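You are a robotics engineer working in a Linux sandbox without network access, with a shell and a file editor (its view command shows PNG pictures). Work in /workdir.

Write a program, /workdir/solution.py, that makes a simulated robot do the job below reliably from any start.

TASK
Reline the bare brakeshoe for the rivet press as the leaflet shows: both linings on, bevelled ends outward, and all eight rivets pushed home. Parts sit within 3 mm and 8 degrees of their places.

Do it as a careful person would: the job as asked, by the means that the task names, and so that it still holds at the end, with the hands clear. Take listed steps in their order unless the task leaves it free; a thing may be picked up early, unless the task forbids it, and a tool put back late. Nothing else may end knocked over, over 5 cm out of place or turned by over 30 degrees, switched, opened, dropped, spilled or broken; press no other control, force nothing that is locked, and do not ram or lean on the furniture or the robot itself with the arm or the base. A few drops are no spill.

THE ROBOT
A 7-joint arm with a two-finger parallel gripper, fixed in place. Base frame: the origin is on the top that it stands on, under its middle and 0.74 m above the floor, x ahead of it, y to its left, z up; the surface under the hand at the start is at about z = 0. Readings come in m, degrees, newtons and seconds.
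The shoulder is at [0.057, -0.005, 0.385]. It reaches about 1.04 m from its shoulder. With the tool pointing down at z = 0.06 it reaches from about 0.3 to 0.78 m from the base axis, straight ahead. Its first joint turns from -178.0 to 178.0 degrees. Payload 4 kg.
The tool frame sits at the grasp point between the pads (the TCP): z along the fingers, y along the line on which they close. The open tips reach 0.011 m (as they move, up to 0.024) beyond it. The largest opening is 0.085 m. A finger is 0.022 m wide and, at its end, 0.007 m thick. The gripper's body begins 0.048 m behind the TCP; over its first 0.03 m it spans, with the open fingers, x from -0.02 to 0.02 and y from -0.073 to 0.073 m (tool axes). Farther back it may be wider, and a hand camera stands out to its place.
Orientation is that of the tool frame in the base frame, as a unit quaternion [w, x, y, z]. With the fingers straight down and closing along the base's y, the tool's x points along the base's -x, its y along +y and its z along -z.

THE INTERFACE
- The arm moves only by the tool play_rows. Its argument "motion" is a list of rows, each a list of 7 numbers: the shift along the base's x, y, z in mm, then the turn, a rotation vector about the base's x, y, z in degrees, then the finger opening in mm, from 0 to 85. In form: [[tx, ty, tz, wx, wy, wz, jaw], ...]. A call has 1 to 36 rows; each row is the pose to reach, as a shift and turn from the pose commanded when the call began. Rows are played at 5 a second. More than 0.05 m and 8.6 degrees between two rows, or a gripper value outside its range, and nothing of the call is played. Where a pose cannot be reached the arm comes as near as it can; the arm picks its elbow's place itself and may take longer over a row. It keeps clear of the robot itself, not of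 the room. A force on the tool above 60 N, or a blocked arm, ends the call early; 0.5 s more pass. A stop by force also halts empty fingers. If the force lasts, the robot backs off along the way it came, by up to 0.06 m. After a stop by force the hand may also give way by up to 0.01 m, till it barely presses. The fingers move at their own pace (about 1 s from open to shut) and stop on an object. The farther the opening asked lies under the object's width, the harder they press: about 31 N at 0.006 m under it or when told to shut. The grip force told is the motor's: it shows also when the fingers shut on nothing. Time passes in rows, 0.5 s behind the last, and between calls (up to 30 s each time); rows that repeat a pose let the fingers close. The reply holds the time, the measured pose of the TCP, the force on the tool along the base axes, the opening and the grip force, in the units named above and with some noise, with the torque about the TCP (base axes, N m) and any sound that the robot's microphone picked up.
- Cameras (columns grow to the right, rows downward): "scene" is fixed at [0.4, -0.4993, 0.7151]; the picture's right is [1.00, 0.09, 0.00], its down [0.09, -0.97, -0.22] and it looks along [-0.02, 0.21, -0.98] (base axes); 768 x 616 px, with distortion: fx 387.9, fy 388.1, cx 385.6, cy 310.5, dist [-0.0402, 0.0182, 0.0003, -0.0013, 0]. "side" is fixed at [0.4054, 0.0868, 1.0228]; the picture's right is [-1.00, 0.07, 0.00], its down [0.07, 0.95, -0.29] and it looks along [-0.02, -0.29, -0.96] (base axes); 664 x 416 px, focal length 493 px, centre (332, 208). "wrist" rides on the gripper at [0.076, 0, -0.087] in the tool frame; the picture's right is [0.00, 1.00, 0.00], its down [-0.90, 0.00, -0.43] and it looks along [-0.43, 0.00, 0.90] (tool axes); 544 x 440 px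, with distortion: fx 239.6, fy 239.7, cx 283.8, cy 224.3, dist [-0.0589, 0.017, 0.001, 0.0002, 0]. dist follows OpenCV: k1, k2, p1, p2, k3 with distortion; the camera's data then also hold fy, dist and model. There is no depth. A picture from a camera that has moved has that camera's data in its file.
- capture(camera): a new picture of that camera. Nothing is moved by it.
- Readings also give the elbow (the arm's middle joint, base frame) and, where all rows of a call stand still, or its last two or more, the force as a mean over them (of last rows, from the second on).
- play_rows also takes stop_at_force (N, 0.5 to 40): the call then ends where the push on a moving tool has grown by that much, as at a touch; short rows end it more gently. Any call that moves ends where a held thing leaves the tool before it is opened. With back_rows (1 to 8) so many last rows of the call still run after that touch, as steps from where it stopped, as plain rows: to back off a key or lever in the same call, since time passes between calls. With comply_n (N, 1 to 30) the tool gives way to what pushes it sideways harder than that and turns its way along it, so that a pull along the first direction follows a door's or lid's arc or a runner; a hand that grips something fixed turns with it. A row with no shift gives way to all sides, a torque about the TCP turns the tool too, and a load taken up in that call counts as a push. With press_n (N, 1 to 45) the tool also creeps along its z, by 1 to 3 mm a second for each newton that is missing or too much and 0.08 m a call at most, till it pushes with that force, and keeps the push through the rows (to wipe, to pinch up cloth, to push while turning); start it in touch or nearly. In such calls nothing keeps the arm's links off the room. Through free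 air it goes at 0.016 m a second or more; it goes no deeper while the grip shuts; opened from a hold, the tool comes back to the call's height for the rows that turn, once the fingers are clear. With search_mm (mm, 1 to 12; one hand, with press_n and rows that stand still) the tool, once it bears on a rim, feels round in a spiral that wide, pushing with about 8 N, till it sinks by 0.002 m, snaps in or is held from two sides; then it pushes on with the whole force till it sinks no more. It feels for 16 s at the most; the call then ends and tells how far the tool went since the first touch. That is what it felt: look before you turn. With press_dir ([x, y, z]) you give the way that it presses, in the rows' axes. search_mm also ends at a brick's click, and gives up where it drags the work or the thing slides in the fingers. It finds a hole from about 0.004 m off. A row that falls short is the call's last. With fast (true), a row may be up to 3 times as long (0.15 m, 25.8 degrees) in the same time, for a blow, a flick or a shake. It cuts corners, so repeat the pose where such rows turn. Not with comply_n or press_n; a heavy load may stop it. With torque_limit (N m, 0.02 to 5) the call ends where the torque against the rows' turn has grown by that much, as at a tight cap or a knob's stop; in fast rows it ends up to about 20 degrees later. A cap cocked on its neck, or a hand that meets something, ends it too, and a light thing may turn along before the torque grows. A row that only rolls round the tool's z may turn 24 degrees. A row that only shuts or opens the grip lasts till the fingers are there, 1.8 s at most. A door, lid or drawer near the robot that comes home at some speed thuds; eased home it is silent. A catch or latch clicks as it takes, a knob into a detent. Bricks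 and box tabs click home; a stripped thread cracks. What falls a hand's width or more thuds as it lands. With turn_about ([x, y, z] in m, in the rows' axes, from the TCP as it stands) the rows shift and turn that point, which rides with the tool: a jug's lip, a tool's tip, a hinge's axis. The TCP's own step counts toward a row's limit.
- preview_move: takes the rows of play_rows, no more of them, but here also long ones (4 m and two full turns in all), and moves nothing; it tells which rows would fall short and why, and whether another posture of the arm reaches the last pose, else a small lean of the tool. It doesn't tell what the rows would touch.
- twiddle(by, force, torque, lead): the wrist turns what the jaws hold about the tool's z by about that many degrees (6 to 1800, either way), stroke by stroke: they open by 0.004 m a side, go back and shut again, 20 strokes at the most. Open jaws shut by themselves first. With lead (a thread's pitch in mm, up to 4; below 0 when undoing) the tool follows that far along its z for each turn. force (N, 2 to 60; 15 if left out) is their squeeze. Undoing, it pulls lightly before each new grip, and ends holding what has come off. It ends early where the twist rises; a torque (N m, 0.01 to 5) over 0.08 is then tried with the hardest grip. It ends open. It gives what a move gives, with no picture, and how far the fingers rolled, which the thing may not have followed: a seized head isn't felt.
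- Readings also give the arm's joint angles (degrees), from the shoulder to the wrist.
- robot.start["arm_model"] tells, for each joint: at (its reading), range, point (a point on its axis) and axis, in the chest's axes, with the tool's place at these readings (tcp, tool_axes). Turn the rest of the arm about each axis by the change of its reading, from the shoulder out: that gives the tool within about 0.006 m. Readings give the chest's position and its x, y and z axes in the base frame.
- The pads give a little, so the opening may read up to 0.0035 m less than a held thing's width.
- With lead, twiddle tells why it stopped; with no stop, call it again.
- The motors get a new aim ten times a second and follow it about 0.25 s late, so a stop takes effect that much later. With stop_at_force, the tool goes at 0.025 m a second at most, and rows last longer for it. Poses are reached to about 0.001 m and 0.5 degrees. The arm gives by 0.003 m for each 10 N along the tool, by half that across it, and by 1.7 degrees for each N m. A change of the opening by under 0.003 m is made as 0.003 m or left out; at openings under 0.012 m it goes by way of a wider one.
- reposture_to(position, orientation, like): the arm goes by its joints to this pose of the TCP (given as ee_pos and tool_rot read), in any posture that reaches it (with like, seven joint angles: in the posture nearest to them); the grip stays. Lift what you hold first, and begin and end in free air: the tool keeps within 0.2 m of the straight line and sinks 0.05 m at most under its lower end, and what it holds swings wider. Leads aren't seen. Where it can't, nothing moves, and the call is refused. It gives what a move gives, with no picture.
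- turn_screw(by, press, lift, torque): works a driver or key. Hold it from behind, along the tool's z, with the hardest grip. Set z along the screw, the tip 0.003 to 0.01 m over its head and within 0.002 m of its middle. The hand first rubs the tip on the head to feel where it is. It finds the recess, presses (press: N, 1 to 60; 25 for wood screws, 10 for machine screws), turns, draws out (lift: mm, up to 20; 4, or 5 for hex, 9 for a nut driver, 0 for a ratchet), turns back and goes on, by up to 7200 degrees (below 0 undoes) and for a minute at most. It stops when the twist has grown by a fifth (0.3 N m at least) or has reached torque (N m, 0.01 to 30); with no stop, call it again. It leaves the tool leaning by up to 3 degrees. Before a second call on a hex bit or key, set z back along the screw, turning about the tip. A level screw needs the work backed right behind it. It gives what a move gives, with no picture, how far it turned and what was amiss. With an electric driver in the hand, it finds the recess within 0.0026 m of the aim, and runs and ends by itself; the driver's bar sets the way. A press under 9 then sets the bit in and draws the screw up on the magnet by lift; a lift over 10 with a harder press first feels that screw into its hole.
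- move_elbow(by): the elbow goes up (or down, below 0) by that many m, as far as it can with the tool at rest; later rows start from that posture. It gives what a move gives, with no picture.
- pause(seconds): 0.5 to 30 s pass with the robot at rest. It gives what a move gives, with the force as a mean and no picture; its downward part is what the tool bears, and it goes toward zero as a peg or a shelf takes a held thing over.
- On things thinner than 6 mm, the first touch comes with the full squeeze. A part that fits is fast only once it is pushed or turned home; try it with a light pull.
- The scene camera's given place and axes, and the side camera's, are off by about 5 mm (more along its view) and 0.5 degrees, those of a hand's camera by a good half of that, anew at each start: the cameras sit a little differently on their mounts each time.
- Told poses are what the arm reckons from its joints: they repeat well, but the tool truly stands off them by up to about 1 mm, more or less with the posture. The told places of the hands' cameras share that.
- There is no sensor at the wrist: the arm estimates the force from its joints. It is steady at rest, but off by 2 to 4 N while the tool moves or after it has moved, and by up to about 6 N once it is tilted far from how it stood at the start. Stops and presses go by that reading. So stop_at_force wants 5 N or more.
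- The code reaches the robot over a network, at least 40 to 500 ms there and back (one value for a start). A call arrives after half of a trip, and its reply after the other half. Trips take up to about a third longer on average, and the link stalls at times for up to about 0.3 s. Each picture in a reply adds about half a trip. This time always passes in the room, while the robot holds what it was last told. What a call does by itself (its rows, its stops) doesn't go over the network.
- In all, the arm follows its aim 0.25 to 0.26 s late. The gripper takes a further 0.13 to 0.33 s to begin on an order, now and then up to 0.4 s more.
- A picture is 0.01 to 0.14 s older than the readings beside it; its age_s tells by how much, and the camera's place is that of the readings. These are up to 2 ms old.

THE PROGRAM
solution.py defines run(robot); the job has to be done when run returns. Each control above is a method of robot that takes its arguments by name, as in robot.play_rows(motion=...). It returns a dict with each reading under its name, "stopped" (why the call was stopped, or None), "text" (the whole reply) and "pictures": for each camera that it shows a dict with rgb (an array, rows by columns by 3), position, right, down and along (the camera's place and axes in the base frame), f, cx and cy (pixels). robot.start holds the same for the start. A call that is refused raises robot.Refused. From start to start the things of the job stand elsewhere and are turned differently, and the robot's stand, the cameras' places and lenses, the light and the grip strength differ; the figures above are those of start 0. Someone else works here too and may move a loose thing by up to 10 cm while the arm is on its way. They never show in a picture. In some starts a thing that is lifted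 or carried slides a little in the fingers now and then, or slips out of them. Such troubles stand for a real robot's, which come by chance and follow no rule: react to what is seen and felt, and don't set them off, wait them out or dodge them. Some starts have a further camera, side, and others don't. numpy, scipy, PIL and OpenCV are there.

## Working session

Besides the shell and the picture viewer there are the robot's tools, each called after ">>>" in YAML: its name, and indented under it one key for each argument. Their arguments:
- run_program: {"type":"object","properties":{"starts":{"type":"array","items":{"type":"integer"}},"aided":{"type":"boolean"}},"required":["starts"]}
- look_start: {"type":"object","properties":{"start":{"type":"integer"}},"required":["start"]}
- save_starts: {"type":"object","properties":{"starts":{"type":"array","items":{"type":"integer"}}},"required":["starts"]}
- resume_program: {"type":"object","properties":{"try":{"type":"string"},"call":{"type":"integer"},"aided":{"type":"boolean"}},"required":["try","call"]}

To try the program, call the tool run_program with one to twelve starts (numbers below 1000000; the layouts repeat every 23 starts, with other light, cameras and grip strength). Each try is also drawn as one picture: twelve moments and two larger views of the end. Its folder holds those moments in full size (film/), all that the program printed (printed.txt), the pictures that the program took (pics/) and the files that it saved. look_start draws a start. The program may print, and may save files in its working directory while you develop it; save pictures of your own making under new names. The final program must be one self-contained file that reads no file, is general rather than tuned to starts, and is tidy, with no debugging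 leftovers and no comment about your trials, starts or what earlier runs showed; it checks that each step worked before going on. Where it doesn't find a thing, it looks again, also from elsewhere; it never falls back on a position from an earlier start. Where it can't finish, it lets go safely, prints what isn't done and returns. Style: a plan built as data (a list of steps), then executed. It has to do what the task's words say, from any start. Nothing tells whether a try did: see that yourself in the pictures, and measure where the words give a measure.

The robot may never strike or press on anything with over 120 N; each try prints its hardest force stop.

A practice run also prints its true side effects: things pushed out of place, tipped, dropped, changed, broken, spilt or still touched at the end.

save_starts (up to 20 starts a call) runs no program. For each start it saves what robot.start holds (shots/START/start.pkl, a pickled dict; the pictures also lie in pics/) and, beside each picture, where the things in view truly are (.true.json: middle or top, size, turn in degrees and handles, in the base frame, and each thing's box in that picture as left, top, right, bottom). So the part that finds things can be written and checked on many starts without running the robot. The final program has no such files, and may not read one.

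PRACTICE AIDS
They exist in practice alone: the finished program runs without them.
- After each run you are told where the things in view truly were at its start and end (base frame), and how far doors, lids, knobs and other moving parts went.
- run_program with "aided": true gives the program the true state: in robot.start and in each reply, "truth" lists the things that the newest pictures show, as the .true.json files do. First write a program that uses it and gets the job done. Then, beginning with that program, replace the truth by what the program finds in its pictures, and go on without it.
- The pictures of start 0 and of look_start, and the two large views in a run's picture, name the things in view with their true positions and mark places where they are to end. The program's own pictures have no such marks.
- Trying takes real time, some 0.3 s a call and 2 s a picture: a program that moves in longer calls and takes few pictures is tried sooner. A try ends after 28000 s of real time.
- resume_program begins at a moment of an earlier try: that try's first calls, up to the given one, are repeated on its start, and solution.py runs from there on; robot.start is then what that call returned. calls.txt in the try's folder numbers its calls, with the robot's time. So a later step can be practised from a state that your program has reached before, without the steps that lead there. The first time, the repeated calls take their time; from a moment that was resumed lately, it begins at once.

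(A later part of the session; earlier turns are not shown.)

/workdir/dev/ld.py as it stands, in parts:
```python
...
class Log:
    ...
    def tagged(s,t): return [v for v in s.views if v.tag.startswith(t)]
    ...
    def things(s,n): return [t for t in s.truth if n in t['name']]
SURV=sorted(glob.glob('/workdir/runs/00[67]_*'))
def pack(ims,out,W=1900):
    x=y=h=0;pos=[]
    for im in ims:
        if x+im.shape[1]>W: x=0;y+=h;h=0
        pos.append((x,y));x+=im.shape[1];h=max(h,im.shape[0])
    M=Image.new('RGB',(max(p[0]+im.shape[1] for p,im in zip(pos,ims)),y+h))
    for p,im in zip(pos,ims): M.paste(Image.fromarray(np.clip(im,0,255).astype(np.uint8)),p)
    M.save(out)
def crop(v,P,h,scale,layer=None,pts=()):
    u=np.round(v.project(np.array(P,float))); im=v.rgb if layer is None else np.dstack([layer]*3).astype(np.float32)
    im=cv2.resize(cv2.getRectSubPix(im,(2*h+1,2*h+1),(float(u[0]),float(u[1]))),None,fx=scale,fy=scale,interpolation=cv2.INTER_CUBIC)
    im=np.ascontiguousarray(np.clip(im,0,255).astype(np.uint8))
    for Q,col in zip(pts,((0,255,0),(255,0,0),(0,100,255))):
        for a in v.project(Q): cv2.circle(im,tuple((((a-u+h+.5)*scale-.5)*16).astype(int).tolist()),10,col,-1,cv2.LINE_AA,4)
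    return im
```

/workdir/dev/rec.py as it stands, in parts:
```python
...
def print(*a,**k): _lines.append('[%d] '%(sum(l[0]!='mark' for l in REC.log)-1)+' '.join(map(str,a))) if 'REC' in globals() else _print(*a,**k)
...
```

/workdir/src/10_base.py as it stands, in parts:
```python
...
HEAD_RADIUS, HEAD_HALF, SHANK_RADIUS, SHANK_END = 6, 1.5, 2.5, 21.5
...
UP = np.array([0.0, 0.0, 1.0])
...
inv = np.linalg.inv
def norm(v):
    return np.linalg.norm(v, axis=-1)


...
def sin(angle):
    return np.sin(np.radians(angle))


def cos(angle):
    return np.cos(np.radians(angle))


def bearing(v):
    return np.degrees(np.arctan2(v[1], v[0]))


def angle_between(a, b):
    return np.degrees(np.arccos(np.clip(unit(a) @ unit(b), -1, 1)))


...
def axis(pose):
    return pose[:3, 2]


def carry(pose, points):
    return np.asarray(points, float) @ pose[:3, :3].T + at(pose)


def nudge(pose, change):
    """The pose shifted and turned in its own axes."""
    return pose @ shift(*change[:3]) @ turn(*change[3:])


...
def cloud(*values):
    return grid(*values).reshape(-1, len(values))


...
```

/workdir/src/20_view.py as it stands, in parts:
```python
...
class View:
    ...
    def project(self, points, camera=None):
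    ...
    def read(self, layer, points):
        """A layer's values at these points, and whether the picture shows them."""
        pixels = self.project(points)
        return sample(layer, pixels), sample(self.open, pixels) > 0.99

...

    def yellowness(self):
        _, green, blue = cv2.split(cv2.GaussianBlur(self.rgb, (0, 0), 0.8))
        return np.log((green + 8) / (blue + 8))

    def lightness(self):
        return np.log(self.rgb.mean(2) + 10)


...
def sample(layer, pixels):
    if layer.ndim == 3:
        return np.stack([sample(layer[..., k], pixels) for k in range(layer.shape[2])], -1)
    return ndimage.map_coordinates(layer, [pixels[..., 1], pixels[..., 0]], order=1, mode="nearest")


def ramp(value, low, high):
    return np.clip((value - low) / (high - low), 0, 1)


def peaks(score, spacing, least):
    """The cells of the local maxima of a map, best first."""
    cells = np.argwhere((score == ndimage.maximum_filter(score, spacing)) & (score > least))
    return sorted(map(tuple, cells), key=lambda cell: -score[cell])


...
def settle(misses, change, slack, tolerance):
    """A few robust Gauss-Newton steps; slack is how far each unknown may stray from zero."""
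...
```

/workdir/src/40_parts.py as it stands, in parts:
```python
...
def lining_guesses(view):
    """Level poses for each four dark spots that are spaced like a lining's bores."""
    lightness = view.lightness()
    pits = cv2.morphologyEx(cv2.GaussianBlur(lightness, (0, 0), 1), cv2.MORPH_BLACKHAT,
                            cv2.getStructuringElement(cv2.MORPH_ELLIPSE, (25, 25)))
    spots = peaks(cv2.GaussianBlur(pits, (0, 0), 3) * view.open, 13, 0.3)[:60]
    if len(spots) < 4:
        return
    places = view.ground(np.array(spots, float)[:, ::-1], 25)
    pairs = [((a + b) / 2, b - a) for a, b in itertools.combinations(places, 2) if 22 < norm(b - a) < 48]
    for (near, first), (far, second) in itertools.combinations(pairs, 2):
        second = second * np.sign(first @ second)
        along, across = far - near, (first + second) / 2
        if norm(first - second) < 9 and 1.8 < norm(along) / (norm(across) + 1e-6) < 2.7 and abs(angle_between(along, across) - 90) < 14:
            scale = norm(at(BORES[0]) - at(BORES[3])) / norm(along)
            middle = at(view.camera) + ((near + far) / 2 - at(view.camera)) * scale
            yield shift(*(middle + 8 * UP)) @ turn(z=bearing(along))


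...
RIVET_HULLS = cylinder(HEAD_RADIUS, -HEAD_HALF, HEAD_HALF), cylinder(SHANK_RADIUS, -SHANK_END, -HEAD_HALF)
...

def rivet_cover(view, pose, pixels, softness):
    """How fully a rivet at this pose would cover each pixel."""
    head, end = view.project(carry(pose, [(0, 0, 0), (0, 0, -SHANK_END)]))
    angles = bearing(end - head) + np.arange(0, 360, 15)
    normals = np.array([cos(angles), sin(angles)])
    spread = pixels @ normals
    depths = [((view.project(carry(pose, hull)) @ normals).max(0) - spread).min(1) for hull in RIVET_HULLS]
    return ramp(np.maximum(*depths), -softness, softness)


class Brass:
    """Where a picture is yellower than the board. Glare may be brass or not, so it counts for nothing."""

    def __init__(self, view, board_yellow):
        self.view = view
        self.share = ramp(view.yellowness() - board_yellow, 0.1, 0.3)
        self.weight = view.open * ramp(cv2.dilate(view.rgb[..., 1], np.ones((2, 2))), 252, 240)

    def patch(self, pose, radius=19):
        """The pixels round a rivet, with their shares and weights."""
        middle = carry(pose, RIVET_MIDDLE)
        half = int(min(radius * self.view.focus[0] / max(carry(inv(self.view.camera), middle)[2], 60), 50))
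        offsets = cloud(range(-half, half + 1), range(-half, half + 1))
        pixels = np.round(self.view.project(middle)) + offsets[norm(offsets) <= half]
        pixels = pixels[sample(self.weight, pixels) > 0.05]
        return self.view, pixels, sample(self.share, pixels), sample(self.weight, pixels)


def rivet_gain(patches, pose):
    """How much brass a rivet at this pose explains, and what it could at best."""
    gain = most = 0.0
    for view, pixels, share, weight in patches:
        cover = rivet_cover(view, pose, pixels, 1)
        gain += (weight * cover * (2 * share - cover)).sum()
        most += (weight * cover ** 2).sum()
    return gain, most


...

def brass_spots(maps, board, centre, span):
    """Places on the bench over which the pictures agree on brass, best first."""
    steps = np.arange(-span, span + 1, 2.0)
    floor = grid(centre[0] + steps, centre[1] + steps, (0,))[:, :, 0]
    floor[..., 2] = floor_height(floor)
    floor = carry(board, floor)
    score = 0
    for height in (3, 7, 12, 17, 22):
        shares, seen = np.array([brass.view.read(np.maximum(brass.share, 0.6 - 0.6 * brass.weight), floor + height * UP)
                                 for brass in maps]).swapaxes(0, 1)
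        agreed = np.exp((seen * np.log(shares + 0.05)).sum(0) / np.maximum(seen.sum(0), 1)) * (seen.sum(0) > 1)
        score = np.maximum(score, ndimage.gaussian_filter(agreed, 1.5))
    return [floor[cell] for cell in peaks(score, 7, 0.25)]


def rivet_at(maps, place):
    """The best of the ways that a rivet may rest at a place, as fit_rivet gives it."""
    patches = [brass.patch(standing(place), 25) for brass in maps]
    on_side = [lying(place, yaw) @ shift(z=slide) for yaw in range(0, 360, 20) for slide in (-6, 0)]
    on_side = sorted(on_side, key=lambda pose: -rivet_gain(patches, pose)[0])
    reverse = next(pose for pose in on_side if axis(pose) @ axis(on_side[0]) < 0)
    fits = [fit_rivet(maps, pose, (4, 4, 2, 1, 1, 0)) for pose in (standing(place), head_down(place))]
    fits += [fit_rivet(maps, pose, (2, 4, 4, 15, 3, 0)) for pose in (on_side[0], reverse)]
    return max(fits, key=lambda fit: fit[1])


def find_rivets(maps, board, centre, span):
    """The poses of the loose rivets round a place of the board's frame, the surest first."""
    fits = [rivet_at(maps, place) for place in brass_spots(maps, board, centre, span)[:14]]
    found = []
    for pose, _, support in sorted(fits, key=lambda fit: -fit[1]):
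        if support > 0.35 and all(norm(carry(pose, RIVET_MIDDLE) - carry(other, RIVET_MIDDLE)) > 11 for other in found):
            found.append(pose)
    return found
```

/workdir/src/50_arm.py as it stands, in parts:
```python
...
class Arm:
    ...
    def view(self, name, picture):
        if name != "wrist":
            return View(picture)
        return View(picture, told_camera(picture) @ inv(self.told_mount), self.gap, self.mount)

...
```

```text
   -1 [-168.  226.   11.] err [ -36.4 -115.8  -12.5] tilt 0/0 gain 0 sup 0.00
   -1 [-168.  228.   11.] err [ -35.  -117.2  -12.5] tilt 0/0 gain 0 sup 0.00
   -1 [-168.  230.   11.] err [ -33.6 -118.6  -12.5] tilt 0/0 gain 0 sup 0.00
   -1 [-167.  223.    5.] err [ -39.5 -114.7  -18.8] tilt 81/0 gain -0 sup -0.00
   -1 [-164.  223.    5.] err [ -41.6 -116.2  -19.2] tilt 81/0 gain -0 sup -0.00
   -1 [-164.  224.    5.] err [ -40.7 -117.   -19.4] tilt 81/0 gain 0 sup 0.00
   -1 [-164.  225.    5.] err [ -39.6 -117.8  -19.3] tilt 81/0 gain 0 sup 0.00
   -1 [-166.  228.   11.] err [ -36.4 -118.6  -12.5] tilt 0/0 gain 0 sup 0.00
   -1 [-166.  230.   11.] err [ -35.  -120.   -12.5] tilt 0/0 gain 0 sup 0.00
   -1 [-161.  218.   12.] err [ -47.2 -115.4  -12.3] tilt 0/0 gain -0 sup -0.01
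   -1 [-166.  222.    5.] err [ -40.7 -114.9  -19. ] tilt 81/0 gain -0 sup -0.00
   -1 [-165.  223.    5.] err [ -40.1 -115.6  -19.3] tilt 81/0 gain -0 sup -0.00
   -1 [-166.  225.    5.] err [ -38.9 -116.5  -19.4] tilt 81/0 gain 0 sup 0.00
   -1 [-163.  225.    5.] err [ -41.1 -118.6  -19.4] tilt 81/0 gain 0 sup 0.00
< truncated lines 206-297 >
...  -1 [-140.  220.    5.] err [ -61.  -131.5  -19.2] tilt 81/0 gain -0 sup -0.00
   -1 [-138.  222.   11.] err [ -60.4 -134.2  -12.5] tilt 0/0 gain -0 sup -0.00
   -1 [-138.  224.   11.] err [ -59.  -135.6  -12.5] tilt 0/0 gain 0 sup 0.00
   -1 [-138.  226.   11.] err [ -57.6 -137.   -12.5] tilt 0/0 gain 0 sup 0.00
   -1 [-138.  228.   11.] err [ -56.2 -138.4  -12.5] tilt 0/0 gain 0 sup 0.00
   -1 [-138.  230.   11.] err [ -54.8 -139.8  -12.5] tilt 0/0 gain 0 sup 0.00
   -1 [-138.  217.   11.] err [ -63.6 -130.6  -12.5] tilt 0/0 gain -1 sup -0.01
   -1 [-134.  221.    5.] err [ -64.  -136.5  -18.8] tilt 81/0 gain -0 sup -0.00
   -1 [-134.  222.    5.] err [ -63.2 -136.8  -19.2] tilt 81/0 gain -0 sup -0.00
   -1 [-138.  221.    5.] err [ -61.3 -133.8  -19.4] tilt 81/0 gain -0 sup -0.00
   -1 [-138.  225.    5.] err [ -58.7 -136.4  -19.4] tilt 81/0 gain 0 sup 0.00
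   -1 [-136.  226.   11.] err [ -59.  -138.4  -12.5] tilt 0/0 gain 0 sup 0.00
   -1 [-136.  228.   11.] err [ -57.6 -139.8  -12.5] tilt 0/0 gain 0 sup 0.00
   -1 [-136.  230.   11.] err [ -56.2 -141.3  -12.5] tilt 0/0 gain 0 sup 0.00
   -1 [-132.  216.   12.] err [ -69.1 -133.8  -12.4] tilt 0/0 gain -0 sup -0.00
   -1 [-132.  217.   11.] err [ -68.6 -134.9  -12.5] tilt 0/0 gain -0 sup -0.00
   -1 [-133.  222.    5.] err [ -64.2 -138.   -19.1] tilt 81/0 gain -0 sup -0.00
   -1 [-136.  223.    5.] err [ -61.4 -136.6  -19.3] tilt 81/0 gain -0 sup -0.00
   -1 [-132.  224.    5.] err [ -62.8 -140.1  -19.4] tilt 81/0 gain 0 sup 0.00
   -1 [-133.  225.    5.] err [ -62.3 -139.8  -19.4] tilt 81/0 gain 0 sup 0.00
   -1 [-134.  228.   11.] err [ -59.  -141.3  -12.5] tilt 0/0 gain 0 sup 0.00
   -1 [-134.  230.   11.] err [ -57.6 -142.7  -12.5] tilt 0/0 gain 0 sup 0.00
   -1 [-132.  216.   12.] err [ -69.4 -134.4  -12.5] tilt 0/0 gain -0 sup -0.00
   -1 [-131.  217.   11.] err [ -68.7 -136.   -12.5] tilt 0/0 gain -0 sup -0.00
   -1 [-130.  219.   11.] err [ -68.  -137.6  -12.5] tilt 0/0 gain -0 sup -0.00
   -1 [-134.  223.    5.] err [ -62.9 -137.8  -19.4] tilt 81/0 gain 0 sup 0.00
   -1 [-131.  223.    5.] err [ -65.1 -139.8  -19.4] tilt 81/0 gain 0 sup 0.00
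   -1 [-132.  226.   11.] err [ -61.8 -141.3  -12.5] tilt 0/0 gain 0 sup 0.00
   -1 [-132.  228.   11.] err [ -60.4 -142.7  -12.5] tilt 0/0 gain 0 sup 0.00
   -1 [-132.  230.   11.] err [ -59.  -144.1  -12.5] tilt 0/0 gain 0 sup 0.00
   -1 [-130.  216.   12.] err [ -70.3 -135.6  -12.5] tilt 0/0 gain -0 sup -0.00
   -1 [-130.  218.   11.] err [ -68.9 -137.   -12.5] tilt 0/0 gain 0 sup 0.00
   -1 [-135.  226.    4.] err [ -59.7 -138.5  -20.3] tilt 81/0 gain -0 sup -0.00
   -1 [-137.  225.    4.] err [ -58.8 -137.2  -20.3] tilt 81/0 gain 0 sup 0.00
   -1 [-137.  227.    4.] err [ -57.3 -138.6  -20.3] tilt 81/0 gain 0 sup 0.00
   -1 [-130.  226.   11.] err [ -63.3 -142.7  -12.5] tilt 0/0 gain 0 sup 0.00
   -1 [-130.  228.   11.] err [ -61.8 -144.1  -12.5] tilt 0/0 gain 0 sup 0.00
   -1 [-130.  230.   11.] err [ -60.4 -145.5  -12.5] tilt 0/0 gain 0 sup 0.00
   -1 [-128.  216.   12.] err [ -71.6 -137.2  -12.5] tilt 0/0 gain -0 sup -0.00
   -1 [-128.  218.   11.] err [ -70.3 -138.4  -12.5] tilt 0/0 gain 0 sup 0.00
   -1 [-128.  220.   11.] err [ -68.9 -139.9  -12.5] tilt 0/0 gain 0 sup 0.00
   -1 [-128.  222.   11.] err [ -67.5 -141.3  -12.5] tilt 0/0 gain 0 sup 0.00
   -1 [-128.  224.   11.] err [ -66.1 -142.7  -12.5] tilt 0/0 gain 0 sup 0.00
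   -1 [-128.  226.   11.] err [ -64.7 -144.1  -12.5] tilt 0/0 gain 0 sup 0.00
   -1 [-128.  228.   11.] err [ -63.3 -145.5  -12.5] tilt 0/0 gain 0 sup 0.00
   -1 [-128.  230.   11.] err [ -61.8 -146.9  -12.5] tilt 0/0 gain 0 sup 0.00
   -1 [-126.  216.   11.] err [ -72.8 -138.4  -12.6] tilt 0/0 gain -0 sup -0.00
   -1 [-126.  218.   11.] err [ -71.7 -139.9  -12.5] tilt 0/0 gain 0 sup 0.00
   -1 [-126.  220.   11.] err [ -70.3 -141.3  -12.5] tilt 0/0 gain 0 sup 0.00
   -1 [-126.  222.   11.] err [ -68.9 -142.7  -12.5] tilt 0/0 gain 0 sup 0.00
   -1 [-126.  224.   11.] err [ -67.5 -144.1  -12.5] tilt 0/0 gain 0 sup 0.00
   -1 [-126.  226.   11.] err [ -66.1 -145.5  -12.5] tilt 0/0 gain 0 sup 0.00
   -1 [-126.  228.   11.] err [ -64.7 -146.9  -12.5] tilt 0/0 gain 0 sup 0.00
   -1 [-126.  230.   11.] err [ -63.2 -148.3  -12.5] tilt 0/0 gain 0 sup 0.00
   -1 [-125.  217.   11.] err [ -73.2 -139.5  -12.6] tilt 0/0 gain -0 sup -0.00
   -1 [-125.  218.   11.] err [ -72.4 -141.1  -12.6] tilt 0/0 gain -0 sup -0.00
   -1 [-124.  220.   11.] err [ -71.5 -142.6  -12.5] tilt 0/0 gain -0 sup -0.00
   -1 [-124.  222.   11.] err [ -70.3 -144.1  -12.5] tilt 0/0 gain 0 sup 0.00
   -1 [-124.  224.   11.] err [ -68.9 -145.5  -12.5] tilt 0/0 gain 0 sup 0.00
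   -1 [-124.  226.   11.] err [ -67.5 -146.9  -12.5] tilt 0/0 gain 0 sup 0.00
   -1 [-124.  228.   11.] err [ -66.1 -148.3  -12.5] tilt 0/0 gain 0 sup 0.00
   -1 [-124.  230.   11.] err [ -64.7 -149.8  -12.5] tilt 0/0 gain 0 sup 0.00
   -1 [-124.  217.   11.] err [ -73.4 -140.6  -12.6] tilt 0/0 gain -0 sup -0.01
   -1 [-124.  219.   11.] err [ -72.7 -142.2  -12.6] tilt 0/0 gain -0 sup -0.01
   -1 [-124.  220.    5.] err [ -71.9 -142.5  -19.3] tilt 81/0 gain -0 sup -0.00
   -1 [-124.  221.    5.] err [ -71.4 -143.7  -19.4] tilt 81/0 gain -0 sup -0.00
   -1 [-124.  225.    5.] err [ -68.6 -146.3  -19.4] tilt 81/0 gain 0 sup 0.00
   -1 [-122.  226.   11.] err [ -68.9 -148.3  -12.5] tilt 0/0 gain 0 sup 0.00
   -1 [-122.  228.   11.] err [ -67.5 -149.8  -12.5] tilt 0/0 gain 0 sup 0.00
   -1 [-122.  230.   11.] err [ -66.1 -151.2  -12.5] tilt 0/0 gain 0 sup 0.00
   -1 [-118.  216.   12.] err [ -79.  -143.7  -12.4] tilt 0/0 gain -0 sup -0.01
   -1 [-118.  217.   11.] err [ -78.  -144.6  -12.6] tilt 0/0 gain -1 sup -0.02
   -1 [-119.  222.    5.] err [ -74.3 -147.9  -19.2] tilt 81/0 gain -0 sup -0.00
   -1 [-122.  223.    5.] err [ -71.3 -146.4  -19.4] tilt 81/0 gain -0 sup -0.00
   -1 [-118.  224.    5.] err [ -72.7 -150.   -19.4] tilt 81/0 gain 0 sup 0.00
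   -1 [-120.  226.   11.] err [ -70.3 -149.8  -12.5] tilt 0/0 gain 0 sup 0.00
   -1 [-120.  228.   11.] err [ -68.9 -151.2  -12.5] tilt 0/0 gain 0 sup 0.00
   -1 [-120.  230.   11.] err [ -67.5 -152.6  -12.5] tilt 0/0 gain 0 sup 0.00
   -1 [-327.  219.   13.] err [ 70.4   1.6 -11.1] tilt 180/0 gain -36 sup -0.91
   -1 [-216.  214.    6.] err [-11.1 -72.8 -18.1] tilt 81/0 gain -78 sup -1.00
   -1 [-291.   46.   20.] err [-13.8 -35.7  -4.1] tilt 178/0 gain -220 sup -0.41
   -1 [-291.   99.   21.] err [-8.9 27.3 -3.5] tilt 179/0 gain -287 sup -0.45
   -1 [-235.   99.   22.] err [-48.8 -12.6  -1.7] tilt 179/0 gain -226 sup -0.50
   -1 [-235.   46.   19.] err [-85.8  24.8  -5.7] tilt 180/0 gain -285 sup -0.48
   LIN [-0.4 -1.9  1. ] yaw 0.3 tilt 9.1/9 sup 0.90 lead 0.065
   times 0.1 50.6 0.6
007_start10 0.92
   1 [366.  66.  12.] err [ 1.6 -1.   0.3] tilt 2/0 gain 571 sup 0.87
   1 [236. 170.  23.] err [ 1.4 -0.2  0.1] tilt 1/0 gain 673 sup 0.94
   1 [370.  99.  12.] err [ 1.7 -1.1  0.1] tilt 2/0 gain 423 sup 0.84
   1 [258.   9.  23.] err [ 0.9 -0.8 -0.4] tilt 1/0 gain 535 sup 1.03
   1 [291.  44.  19.] err [ 36.3 -34.2  -4.9] tilt 178/0 gain -149 sup -0.28
   1 [234.  44.  20.] err [36.1 23.2 -4. ] tilt 179/0 gain -173 sup -0.32
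   1 [291.  97.  17.] err [-1.2 77.9  5.8] tilt 179/0 gain -256 sup -0.43
   1 [234.  97.  20.] err [-72.4   1.4  -3.5] tilt 179/0 gain -289 sup -0.48
   LIN [ 1.2 -0.9  0.8] yaw -0.3 tilt 0.9/0 sup 0.83 lead 0.188
   times 0.1 3.0 1.2
   -1 [-228.  149.   24.] err [ 1.4 -0.7 -0.4] tilt 1/0 gain 603 sup 0.99
   -1 [-261.  154.   23.] err [ 1.5 -0.5 -0.8] tilt 1/0 gain 566 sup 1.03
   -1 [-305.  153.   24.] err [ 1.3 -0.4 -0.6] tilt 1/0 gain 502 sup 1.01
   -1 [-359.  160.   24.] err [ 1.2 -0.1 -0.6] tilt 1/0 gain 744 sup 0.96
   -1 [-292.   46.   19.] err [-105.7  -13.7   -5.5] tilt 178/0 gain -269 sup -0.51
   -1 [-235.   46.   18.] err [-101.5    6.2   -6.7] tilt 180/0 gain -254 sup -0.44
   -1 [-292.   98.   21.] err [-53.1 -13.5  -3.7] tilt 179/0 gain -405 sup -0.64
   -1 [-160.    3.   21.] err [-144.   -69.1   -3.5] tilt 83/0 gain -215 sup -0.56
   LIN [ 1.3 -1.5  0.5] yaw -0.4 tilt 12.0/12 sup 0.83 lead 0.073
   times 0.1 2.9 0.4
007_start12 0.92
   1 [339. 137.  24.] err [ 1.9  0.6 -1.6] tilt 1/0 gain 617 sup 0.96
   1 [352.  64.  24.] err [ 1.8 -0.3 -2.4] tilt 1/0 gain 306 sup 0.53
   1 [261.  68.  23.] err [ 1.  -0.5 -3.3] tilt 1/0 gain -2 sup -0.00
   1 [292.  94.  17.] err [ 27.6 -31.   -8.8] tilt 179/0 gain -293 sup -0.53
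   LIN [ 1.5 -0.7 -1.5] yaw 0.4 tilt 0.8/0 sup 0.86 lead 0.254
   times 0.1 1.4 2.3
   -1 [-323.    8.   23.] err [ 1.   1.5 -1.9] tilt 1/0 gain 805 sup 1.02
   -1 [-323.   70.   24.] err [ 0.9  1.9 -1.5] tilt 1/0 gain 649 sup 0.97
   -1 [-322.  115.   24.] err [ 0.8  2.  -1.3] tilt 1/0 gain 644 sup 1.01
   -1 [-372.   93.    4.] err [ 0.8  2.6 -1.7] tilt 84/81 gain 440 sup 0.76
   -1 [-290.   98.   20.] err [-16.  -29.4  -4.6] tilt 179/0 gain -118 sup -0.22
   -1 [-291.   46.   20.] err [-22.6 -30.3  -4.8] tilt 179/0 gain -136 sup -0.24
   -1 [-235.   98.   20.] err [-15.6 -84.8  -5.3] tilt 179/0 gain -182 sup -0.34
   -1 [-235.   46.   19.] err [-22.5 -86.2  -6.3] tilt 179/0 gain -225 sup -0.39
   LIN [ 1.5  1.4 -2.5] yaw 0.5 tilt 4.9/6 sup 0.85 lead 0.088
   times 0.1 3.0 0.6
007_start19 0.92
   1 [237. 126.  25.] err [ 0.5 -0.4  0.3] tilt 1/0 gain 740 sup 0.97
   1 [293. 133.  25.] err [ 0.3 -0.6  0.3] tilt 1/0 gain 777 sup 0.96
   1 [279. 170.  25.] err [ 0.4 -0.6 -0. ] tilt 1/0 gain 554 sup 0.89
   1 [279.  83.  25.] err [ 0.5 -0.6  0.5] tilt 0/0 gain 362 sup 0.93
   1 [153. 231.  12.] err [106.   83.3 -13.1] tilt 0/0 gain -0 sup -0.01
   1 [234.  46.  20.] err [-36.   44.3  -5. ] tilt 180/0 gain -209 sup -0.38
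   1 [292.  46.  18.] err [-36.2 -13.3  -6.9] tilt 178/0 gain -239 sup -0.44
   1 [234.  99.  20.] err [-26.4   2.   -4.9] tilt 179/0 gain -271 sup -0.46
   1 [286.  89.  21.] err [ 7.  -7.3 -4.4] tilt 81/0 gain -45 sup -0.08
   1 [204. 232.  11.] err [ 63.2  73.5 -14.1] tilt 1/0 gain -208 sup -1.00
   LIN [ 0.1 -0.4  0.6] yaw 0.1 tilt 0.5/0 sup 0.88 lead 0.148
   times 0.1 3.4 3.0
   -1 [-347.  142.   23.] err [-0.1 -0.6 -0.9] tilt 1/0 gain 797 sup 0.93
   -1 [-242.   62.   24.] err [-0.9 -0.7 -0.2] tilt 1/0 gain 649 sup 0.96
   -1 [-230.  193.    4.] err [-0.1 -0.8 -1.8] tilt 83/81 gain 515 sup 0.84
   -1 [-238.   30.   24.] err [-0.5 -0.6  0.2] tilt 1/0 gain 617 sup 0.98
   -1 [-234.   96.   22.] err [33.4 -8.6 -1.9] tilt 179/0 gain -263 sup -0.56
   -1 [-293.   44.   18.] err [-18.5  49.9  -6.1] tilt 178/0 gain -282 sup -0.54
   -1 [-292.   97.   21.] err [33.7 49.1 -3.5] tilt 178/0 gain -366 sup -0.57
   LIN [-0.1 -1.1  1. ] yaw 0.3 tilt 0.5/0 sup 0.88 lead 0.182
   times 0.1 2.4 1.8
007_start21 0.92
   1 [157. 235.  13.] err [114.2  70.3 -13.6] tilt 0/0 gain -5 sup -0.12
   1 [318.  78.  24.] err [-0.8  0.4 -1.5] tilt 1/0 gain 40 sup 0.08
   1 [226. 120.  25.] err [-0.8  0.8 -1. ] tilt 1/0 gain -14 sup -0.04
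   1 [211. 232.  16.] err [111.9  16.   -9.8] tilt 0/0 gain -118 sup -1.00
   1 [307. 160.  25.] err [-0.6  0.7 -0.7] tilt 1/0 gain -0 sup -0.00
   1 [365. 138.  14.] err [ 0.2 -0.6  0.2] tilt 2/0 gain -321 sup -0.70
   LIN [-0.8  0.4  0.7] yaw 0.1 tilt 0.9/0 sup 0.89 lead 0.161
   times 0.1 1.8 0.6
   -1 [-321.   50.   24.] err [-1.3  0.9 -1. ] tilt 2/0 gain 533 sup 0.85
   -1 [-291.  142.   24.] err [-1.2  0.7 -1.2] tilt 1/0 gain 468 sup 0.92
   -1 [-255.   37.   24.] err [-1.5  0.5 -0.6] tilt 1/0 gain 443 sup 0.64
   -1 [-234.  171.   25.] err [-1.3  0.7 -0.9] tilt 2/0 gain 222 sup 0.33
   -1 [-291.   97.   19.] err [-46.4   0.4  -6.1] tilt 179/0 gain -389 sup -0.61
   -1 [-291.   46.   19.] err [ -5.9 -28.5  -5.9] tilt 178/0 gain -347 sup -0.65
   -1 [-244.   42.   16.] err [  3.4 -10.2  -8.8] tilt 85/0 gain -277 sup -0.40
   -1 [-235.   98.   20.] err [ 59.3 -20.   -5.3] tilt 179/0 gain -308 sup -0.66
   LIN [-0.9  0.8  1.6] yaw -0.1 tilt 5.7/6 sup 0.86 lead 0.239
   times 0.1 3.0 0.3
007_start4 0.92
   1 [369.  93.  12.] err [-0.4 -0.1  0. ] tilt 2/0 gain 253 sup 0.59
   1 [222.  64.  24.] err [-0.8  0.5 -0.5] tilt 1/0 gain 207 sup 0.47
   1 [325. 187.  11.] err [-0.1 -0.3 -0.7] tilt 1/0 gain 35 sup 0.11
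   1 [231. 176.  24.] err [-0.4  0.4 -0.2] tilt 2/0 gain 80 sup 0.23
   1 [291.  97.  17.] err [ 32.7 -68.2  -7.4] tilt 179/0 gain -293 sup -0.49
   1 [291.  45.  17.] err [-19.2 -68.   -7. ] tilt 178/0 gain -308 sup -0.57
   LIN [-0.7 -0.2  0.7] yaw 0.1 tilt 0.9/0 sup 0.89 lead 0.192
   times 0.1 2.2 1.6
   -1 [-345.   30.   23.] err [-1.2  0.2 -1. ] tilt 1/0 gain 574 sup 0.96
   -1 [-331.   90.   24.] err [-0.8  0.2 -0.2] tilt 1/0 gain 663 sup 0.94
   -1 [-305.   18.   24.] err [-1.2  0.1 -0.4] tilt 1/0 gain 584 sup 0.98
   -1 [-343.  195.    4.] err [-0.8  0.1 -0.9] tilt 82/81 gain 295 sup 0.64
   -1 [-343.  195.    5.] err [-1.5 -0.2 -0.4] tilt 81/81 gain 277 sup 0.63
   -1 [-292.   98.   21.] err [  6.9 -39.6  -3. ] tilt 179/0 gain -303 sup -0.47
   -1 [-291.   46.   20.] err [ 26.6 -14.1  -4.7] tilt 178/0 gain -272 sup -0.51
   -1 [-235.   98.   19.] err [  6.8 -96.3  -5.3] tilt 179/0 gain -244 sup -0.55
   -1 [-235.   46.   18.] err [ 26.6 -70.3  -6.6] tilt 179/0 gain -321 sup -0.55
   -1 [-160.   -8.   18.] err [ -26.5 -145.1   -6.8] tilt 79/0 gain -244 sup -0.68
   LIN [0.7 0.2 2.4] yaw 0.4 tilt 5.9/6 sup 0.95 lead 0.075
   times 0.1 3.6 0.3
007_start7 0.93
   1 [242. 128.  25.] err [-0.3  0.5 -0.1] tilt 1/0 gain 752 sup 0.96
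   1 [345. 109.  25.] err [-0.6  0.2 -0.7] tilt 1/0 gain 504 sup 0.81
   1 [375.  65.   5.] err [-0.2 -0.3 -1.2] tilt 84/81 gain 345 sup 0.53
   1 [359.  -3.  25.] err [-1.2  0.5 -0.2] tilt 2/0 gain 486 sup 0.69
   1 [240. 232.  12.] err [103.2   2.6 -13.3] tilt 0/0 gain -3 sup -0.07
   1 [374.  65.   5.] err [-0.2  0.2 -1. ] tilt 84/81 gain 339 sup 0.53
   1 [291.  97.  19.] err [-12.3  54.   -6.2] tilt 179/0 gain -289 sup -0.48
   1 [292.  44.  18.] err [46.5 67.8 -7. ] tilt 178/0 gain -275 sup -0.51
   1 [234.  98.  20.] err [-30.6   8.1  -4.6] tilt 178/0 gain -341 sup -0.57
   1 [235.  46.  19.] err [-82.8   7.2  -6.3] tilt 180/0 gain -314 sup -0.58
   1 [151. 233.  11.] err [104.8  91.1 -14.2] tilt 0/0 gain -180 sup -1.00
   1 [147. 237.   3.] err [108.6  95.8 -21.4] tilt 82/0 gain -182 sup -1.00
   LIN [-0.9  0.5  1. ] yaw 0.1 tilt 0.9/0 sup 0.88 lead 0.173
   times 0.1 4.2 1.9
   -1 [-266.  149.   24.] err [-0.2  0.5 -0.2] tilt 1/0 gain 548 sup 0.98
   -1 [-310.  119.   24.] err [-0.3  0.5  0.1] tilt 1/0 gain 747 sup 0.94
   -1 [-321.   81.   24.] err [-0.5  0.6  0.1] tilt 1/0 gain 645 sup 0.94
   -1 [-255.   66.   24.] err [-0.6  0.3  0.6] tilt 0/0 gain 607 sup 0.92
   -1 [-235.   44.   17.] err [-22.  -20.   -6.9] tilt 179/0 gain -282 sup -0.47
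   -1 [-292.   44.   20.] err [-22.2  37.6  -3.6] tilt 178/0 gain -296 sup -0.55
   -1 [-291.   97.   20.] err [-22.5 -18.8  -3.7] tilt 179/0 gain -345 sup -0.53
   -1 [-235.   96.   20.] err [ 30.1 -20.1  -3.6] tilt 180/0 gain -255 sup -0.55
   LIN [-0.7  0.1  1.5] yaw 0.5 tilt 7.7/8 sup 0.91 lead 0.186
   times 0.1 3.1 0.7
```

```bash
cd /workdir && cat >> dev/ld.py <<'E'
def yellow(L):
    ys=[]
    for v in L.tagged('shoe'):
        y,ok=v.read(v.yellowness(),carry(L.board,cloud(np.r_[-200:200:8],np.r_[70:170:8],(12,)))); ys+=list(y[ok])
    return np.median(ys)
def C(t): return np.array(t['centre'])*1000
E
rm -f view/a.png; python - <<'E'
exec(open('dev/ld.py').read())
ims=[]
for n in(12,21,4):
    L=Log('runs/007_start%d'%n); V=L.tagged('survey1')
    for t in L.things('rivet'):
        if carry(inv(L.board),C(t))[0]<0: continue
        row=[]
        for v in V:
            ims.append(crop(v,C(t),23,5)); row.append(sample(v.rgb,v.project((C(t)+11*UP)[None]))[0].astype(int))
        print(n,*row)
pack(ims,'view/a.png')
E
```

```text
12 [222 204 118] [212 213 195] [212 213 190] [184 162  84]
12 [227 229 228] [181 154  77] [158 135  65] [204 205 168]
12 [204 181  97] [189 166  87] [165 143  73] [184 163  87]
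12 [219 217 147] [173 147  72] [150 128  64] [200 187 112]
21 [254 254 238] [200 157  74] [255 254 254] [252 246 228]
21 [252 245 148] [251 245 247] [254 255 255] [253 241 160]
21 [254 253 253] [245 241 233] [255 254 249] [254 248 249]
21 [254 254 255] [246 213 123] [254 233 137] [249 244 247]
4 [120 106  89] [248 245 235] [255 247 146] [201 162  75]
4 [251 248 241] [183 146  66] [244 198  94] [254 252 230]
4 [128 112  94] [249 246 232] [254 254 196] [228 186  88]
4 [255 245 225] [221 178  83] [214 171  80] [254 250 234]
```

View /workdir/view/a.png

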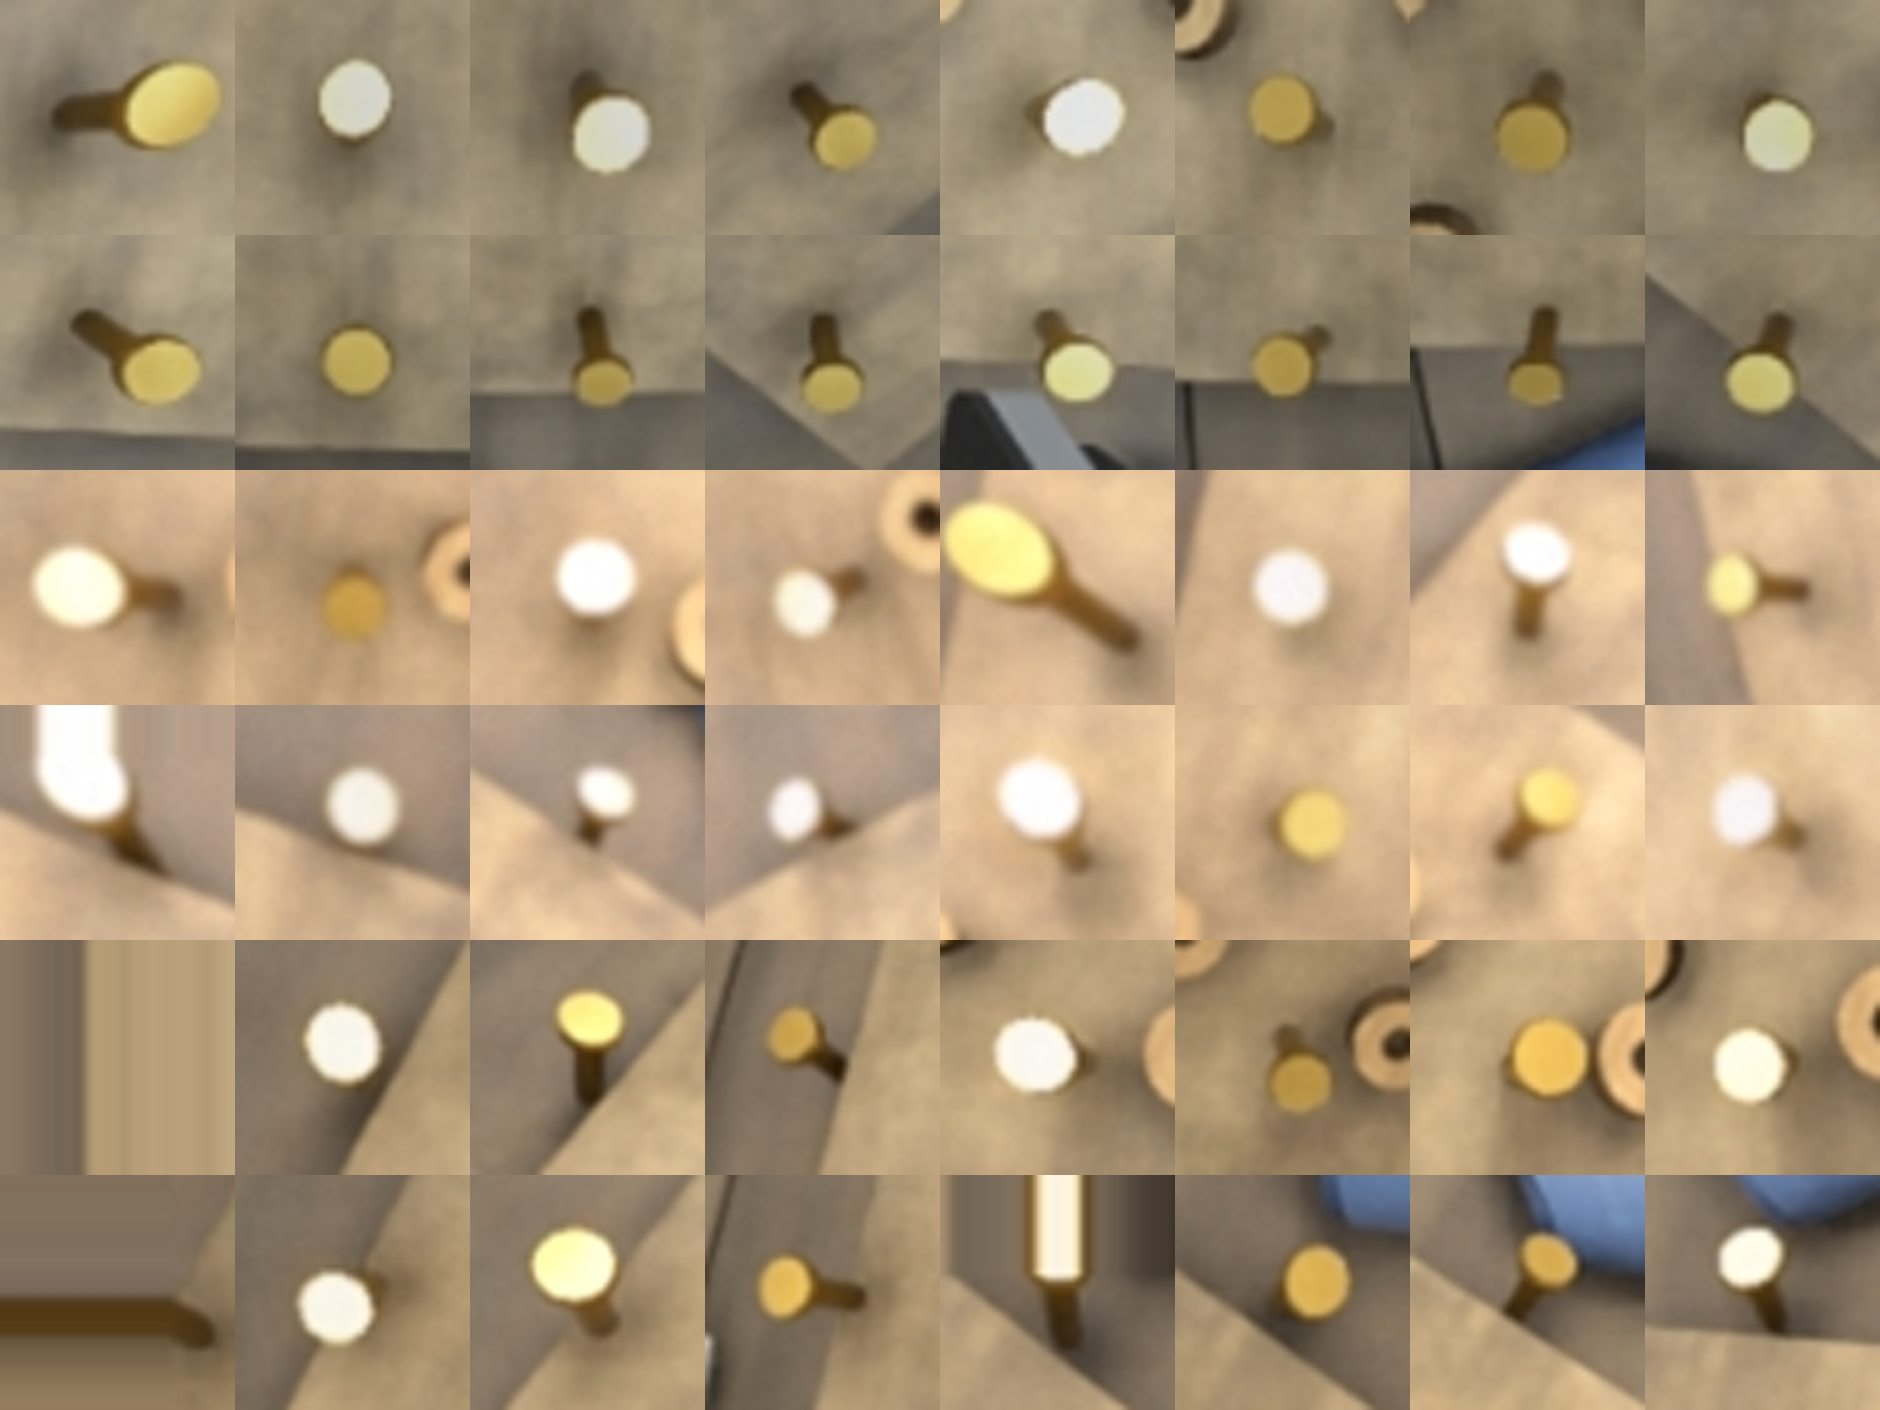

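```bash
cd /workdir && python - <<'E'
p='src/20_view.py'; s=open(p).read()
a=s.index('    def yellowness'); b=s.index('    def lightness')
s=s[:a]+'''    def tints(self):
        """For each pixel its yellowness, its redness and its brightness."""
        red, green, blue = cv2.split(np.log(cv2.GaussianBlur(self.rgb, (0, 0), 0.8) + 8))
        return np.dstack([green - blue, red - green, green])

'''+s[b:]
s=s.replace('''def peaks(score''','''def disc(width):
    return cv2.getStructuringElement(cv2.MORPH_ELLIPSE, (width, width))


def prominence(layer, width):
    """How far spots that are narrower than this stand out from all round them."""
    ground = cv2.erode(layer, disc(width))
    for _ in range(2 * width):
        ground = np.minimum(cv2.dilate(ground, np.ones((3, 3))), layer)
    return layer - ground


def peaks(score''')
open(p,'w').write(s)
p='src/40_parts.py'; s=open(p).read()
a=s.index('class Brass'); b=s.index('    def patch')
s=s[:a]+'''class Brass:
    """Where a picture shows brass: yellower than the board, or a small white glint."""

    def __init__(self, view, board_tint):
        yellow, red, bright = cv2.split(view.tints() - board_tint)
        glint = ramp(prominence(bright, 31), 0.06, 0.16) * ramp(-red, 0.02, 0.06) * ramp(yellow, -0.45, -0.35)
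        self.view = view
        self.share = np.minimum(ramp(yellow, 0.1, 0.3) + glint, 1)
        self.weight = view.open.copy()

'''+s[b:]
s=s.replace('''np.array([brass.view.read(np.maximum(brass.share, 0.6 - 0.6 * brass.weight), floor + height * UP)
                                 for brass in maps])''','''np.array([brass.view.read(brass.share, floor + height * UP) for brass in maps])''')
s=s.replace('''    lightness = view.lightness()
    pits = cv2.morphologyEx(cv2.GaussianBlur(lightness, (0, 0), 1), cv2.MORPH_BLACKHAT,
                            cv2.getStructuringElement(cv2.MORPH_ELLIPSE, (25, 25)))
''','''    pits = cv2.morphologyEx(cv2.GaussianBlur(view.lightness(), (0, 0), 1), cv2.MORPH_BLACKHAT, disc(25))
''')
s=s.replace("for cell in peaks(score, 7, 0.25)]","for cell in peaks(score, 7, 0.25)[:24]]").replace("centre, span)[:14]]","centre, span)]")
open(p,'w').write(s)
p='dev/ld.py'; s=open(p).read()
s=s.replace("v.yellowness()","v.tints()").replace("np.median(ys)","np.median(ys,0)")
open(p,'w').write(s)
E
cat > dev/t4.py <<'E'
exec(open('dev/ld.py').read())
for d in SURV:
    L=Log(d); yel=yellow(L); good=[];bad=[];errs=[]
    for sd in(1,-1):
        V=L.tagged('survey%d'%sd); M=[Brass(v,yel) for v in V]
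        for p in brass_spots(M,L.board,(290*sd,60),170):
            pose,g,s=rivet_at(M,p); c=carry(pose,(0,0,-10)); t=min(L.things('rivet'),key=lambda t:norm(C(t)-c))
            if norm(C(t)-c)<4 and abs(angle_between(axis(pose),UP)-t['tilt'])<10: good.append(s); errs.append(c-C(t))
            elif s>-0.1: bad.append((round(float(s),2),int(g),carry(inv(L.board),c).round(0).tolist()))
    print(L.name,len(good),np.array(good),np.std(errs,0),bad)
E
OMP_NUM_THREADS=1 python dev/t4.py
```

```text
006_start16 8 [1.02 0.96 0.82 0.92 0.88 0.91 0.95 0.93] [0.22 0.13 0.29] [(0.91, 224, [404.0, -111.0, 14.0]), (0.63, 275, [432.0, -109.0, 19.0]), (1.21, 733, [-342.0, 227.0, 14.0]), (0.07, 41, [-141.0, 40.0, 32.0])]
006_start3 8 [0.66 0.89 0.94 0.71 1.01 1.   0.87 0.94] [0.12 0.11 0.49] [(1.21, 517, [-201.0, 224.0, 9.0]), (0.34, 352, [-136.0, 40.0, 27.0]), (0.11, 96, [-138.0, -41.0, 26.0])]
007_start0 8 [1.02 1.03 0.91 0.97 1.   0.97 0.92 0.94] [0.21 0.23 0.52] [(0.1, 65, [289.0, 54.0, 21.0]), (-0.01, -5, [181.0, 229.0, 17.0]), (1.25, 867, [-218.0, 225.0, 12.0]), (0.82, 650, [-174.0, 222.0, 8.0]), (0.14, 74, [-135.0, 222.0, 8.0]), (0.19, 29, [-136.0, 32.0, 26.0])]
007_start1 8 [1.   1.04 1.   0.97 1.07 1.03 0.98 0.87] [0.37 0.25 0.3 ] [(0.08, 52, [243.0, 37.0, 21.0]), (1.21, 682, [-327.0, 222.0, 14.0]), (1.13, 629, [-327.0, 226.0, 12.0]), (0.62, 735, [-145.0, 19.0, 29.0]), (0.6, 635, [-143.0, 30.0, 29.0]), (0.54, 590, [-142.0, 17.0, 23.0]), (0.09, 115, [-134.0, 21.0, 32.0]), (0.13, 77, [-122.0, -11.0, 24.0])]
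007_start10 8 [0.87 0.94 1.06 0.84 0.99 1.03 1.01 0.96] [0.24 0.34 0.38] [(0.75, 419, [173.0, 234.0, 2.0]), (1.26, 787, [-225.0, 202.0, 10.0]), (0.74, 556, [-175.0, 201.0, 9.0]), (0.67, 507, [-234.0, 223.0, 20.0]), (-0.06, -55, [-136.0, 43.0, 25.0]), (0.64, 382, [-131.0, 228.0, 21.0]), (0.21, 166, [-145.0, 203.0, 6.0])]
007_start12 8 [0.96 0.82 0.79 0.76 1.02 0.97 1.01 0.76] [0.42 0.98 0.26] [(-0.08, -48, [141.0, 37.0, 32.0]), (1.34, 548, [-206.0, 211.0, 12.0]), (0.26, 261, [-144.0, 32.0, 25.0])]
007_start19 8 [1.   0.98 0.96 0.93 1.02 1.02 0.93 0.87] [0.48 0.11 0.79] [(0.22, 155, [288.0, 95.0, 19.0]), (1.23, 547, [-194.0, 222.0, 9.0]), (0.0, 1, [-145.0, 38.0, 37.0]), (0.03, 9, [-316.0, -61.0, 19.0])]
007_start21 8 [0.73 0.78 0.67 0.77 0.87 0.85 0.92 0.93] [0.44 0.22 0.93] [(1.11, 460, [-189.0, 221.0, 11.0]), (0.62, 678, [-143.0, 31.0, 26.0])]
007_start4 8 [0.92 0.89 0.79 0.89 0.96 0.94 0.98 0.73] [0.44 0.26 0.77] [(1.1, 785, [-192.0, 218.0, 11.0]), (1.09, 875, [-192.0, 215.0, 10.0]), (0.7, 319, [-145.0, 215.0, 8.0]), (0.52, 509, [-143.0, 31.0, 25.0])]
007_start7 9 [0.96 0.95 0.81 0.54 0.54 0.98 0.98 0.94 0.94] [0.3  0.26 0.58] [(1.22, 625, [-140.0, 202.0, 10.0]), (0.31, 327, [-137.0, 40.0, 28.0]), (0.23, 68, [-313.0, -102.0, 5.0]), (0.27, 94, [-301.0, -86.0, 16.0]), (0.14, 42, [-313.0, -94.0, 17.0]), (0.19, 157, [-134.0, -42.0, 22.0]), (0.16, 58, [-298.0, -81.0, 18.0])]
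```

```bash
cd /workdir && python - <<'E'
p='src/20_view.py'; s=open(p).read()
s=s.replace('''def peaks(score''','''def specks(layer, width):
    """The layer without its patches that are longer than this."""
    _, labels, stats, _ = cv2.connectedComponentsWithStats((layer > 0.15).astype(np.uint8))
    return layer * (stats[:, 2:4].max(1) <= width)[labels]


def peaks(score''')
open(p,'w').write(s)
p='src/40_parts.py'; s=open(p).read()
s=s.replace('''        glint = ramp(prominence(bright, 31), 0.06, 0.16) * ramp(-red, 0.02, 0.06) * ramp(yellow, -0.45, -0.35)
''','''        white = ramp(bright, 0, 0.1) * ramp(-red, 0.02, 0.06) * ramp(yellow, -0.45, -0.35)
        glint = specks(white * ramp(prominence(bright, 31), 0.06, 0.16), 45)
''')
a=s.index('def rivet_cover'); b=s.index('class Brass')
s=s[:a]+'''def inside_rivet(view, pose, pixels):
    """How far each pixel lies inside the outline of a rivet at this pose."""
    head, end = view.project(carry(pose, [(0, 0, 0), (0, 0, -SHANK_END)]))
    angles = bearing(end - head) + np.arange(0, 360, 15)
    normals = np.array([cos(angles), sin(angles)])
    spread = normals.T @ pixels.T
    return np.maximum(*(((view.project(carry(pose, hull)) @ normals).max(0)[:, None] - spread).min(0) for hull in RIVET_HULLS))


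'''+s[b:]
a=s.index('def rivet_gain'); b=s.index('def brass_spots')
s=s[:a]+'''def rivet_score(patches, pose):
    """How much brass a rivet at this pose explains, and its support: 1 if brass fills its outline and ends there."""
    depth = np.concatenate([inside_rivet(view, pose, pixels) for view, pixels, _ in patches])
    share = np.concatenate([share for _, _, share in patches])
    cover, halo = ramp(depth, -1, 1), (depth > -4.5) & (depth < -2)
    gain = cover @ (2 * share - cover)
    return gain, gain / max(cover @ cover, 60) - 2 * share[halo].sum() / max(halo.sum(), 1)


def fit_rivet(maps, guess, slack):
    """Fits a rivet's outline to the brass. Gives the pose, the brass explained and the support."""
    patches = [brass.patch(guess) for brass in maps]
    change = np.zeros(6)

    def misses(trial):
        return np.concatenate([ramp(inside_rivet(view, nudge(guess, trial), pixels), -softness, softness) - share
                               for view, pixels, share in patches])

    for softness in (3, 3, 2, 2, 1.5, 1, 1, 1):
        change = settle(misses, change, slack, 2)
    return nudge(guess, change), *rivet_score(patches, nudge(guess, change))


'''+s[b:]
s=s.replace("-rivet_gain(patches","-rivet_score(patches")
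s=s.replace('''        self.weight = view.open.copy()
''','')
s=s.replace('''        pixels = pixels[sample(self.weight, pixels) > 0.05]
        return self.view, pixels, sample(self.share, pixels), sample(self.weight, pixels)''','''        pixels = pixels[sample(self.view.open, pixels) > 0.99]
        return self.view, pixels, sample(self.share, pixels)''').replace("with their shares and weights","with their shares of brass")
open(p,'w').write(s)
E
time OMP_NUM_THREADS=1 python dev/t4.py; rm -f view/a.png; python - <<'E'
exec(open('dev/ld.py').read())
ims=[]
for n in(12,21,4):
    L=Log('runs/007_start%d'%n); ims+=[L.tagged('shoe')[0].rgb,L.tagged('shoe')[2].rgb,L.tagged('survey1')[3].rgb]
pack(ims,'view/a.png')
E
```

```text
006_start16 8 [1.02 0.96 0.92 0.79 0.88 0.9  0.95 0.93] [0.22 0.13 0.25] []
006_start3 8 [0.66 0.89 0.94 0.71 1.01 1.   0.87 0.94] [0.12 0.11 0.48] []
007_start0 8 [0.98 1.03 0.9  0.97 1.   0.95 0.92 0.94] [0.21 0.23 0.53] [(-0.08, 0, [-127.0, 224.0, 17.0])]
007_start1 8 [1.   1.03 1.   0.97 1.07 1.03 0.98 0.87] [0.37 0.25 0.31] []
007_start10 8 [0.87 0.94 1.06 0.84 0.99 1.03 1.01 0.96] [0.21 0.33 0.38] []
007_start12 8 [0.96 0.81 0.79 0.76 1.02 0.97 1.01 0.74] [0.42 0.98 0.26] []
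007_start19 8 [0.96 0.98 0.96 0.93 0.99 0.99 0.93 0.87] [0.48 0.11 0.81] [(0.06, 154, [288.0, 95.0, 19.0])]
007_start21 8 [0.67 0.78 0.64 0.77 0.85 0.92 0.83 0.93] [0.42 0.21 0.95] []
007_start4 8 [0.9  0.87 0.75 0.88 0.96 0.94 0.98 0.73] [0.43 0.25 0.69] []
007_start7 9 [0.96 0.95 0.81 0.53 0.53 0.98 0.98 0.94 0.94] [0.3  0.26 0.58] []
real	0m38.698s
user	0m38.551s
sys	0m0.140s
```

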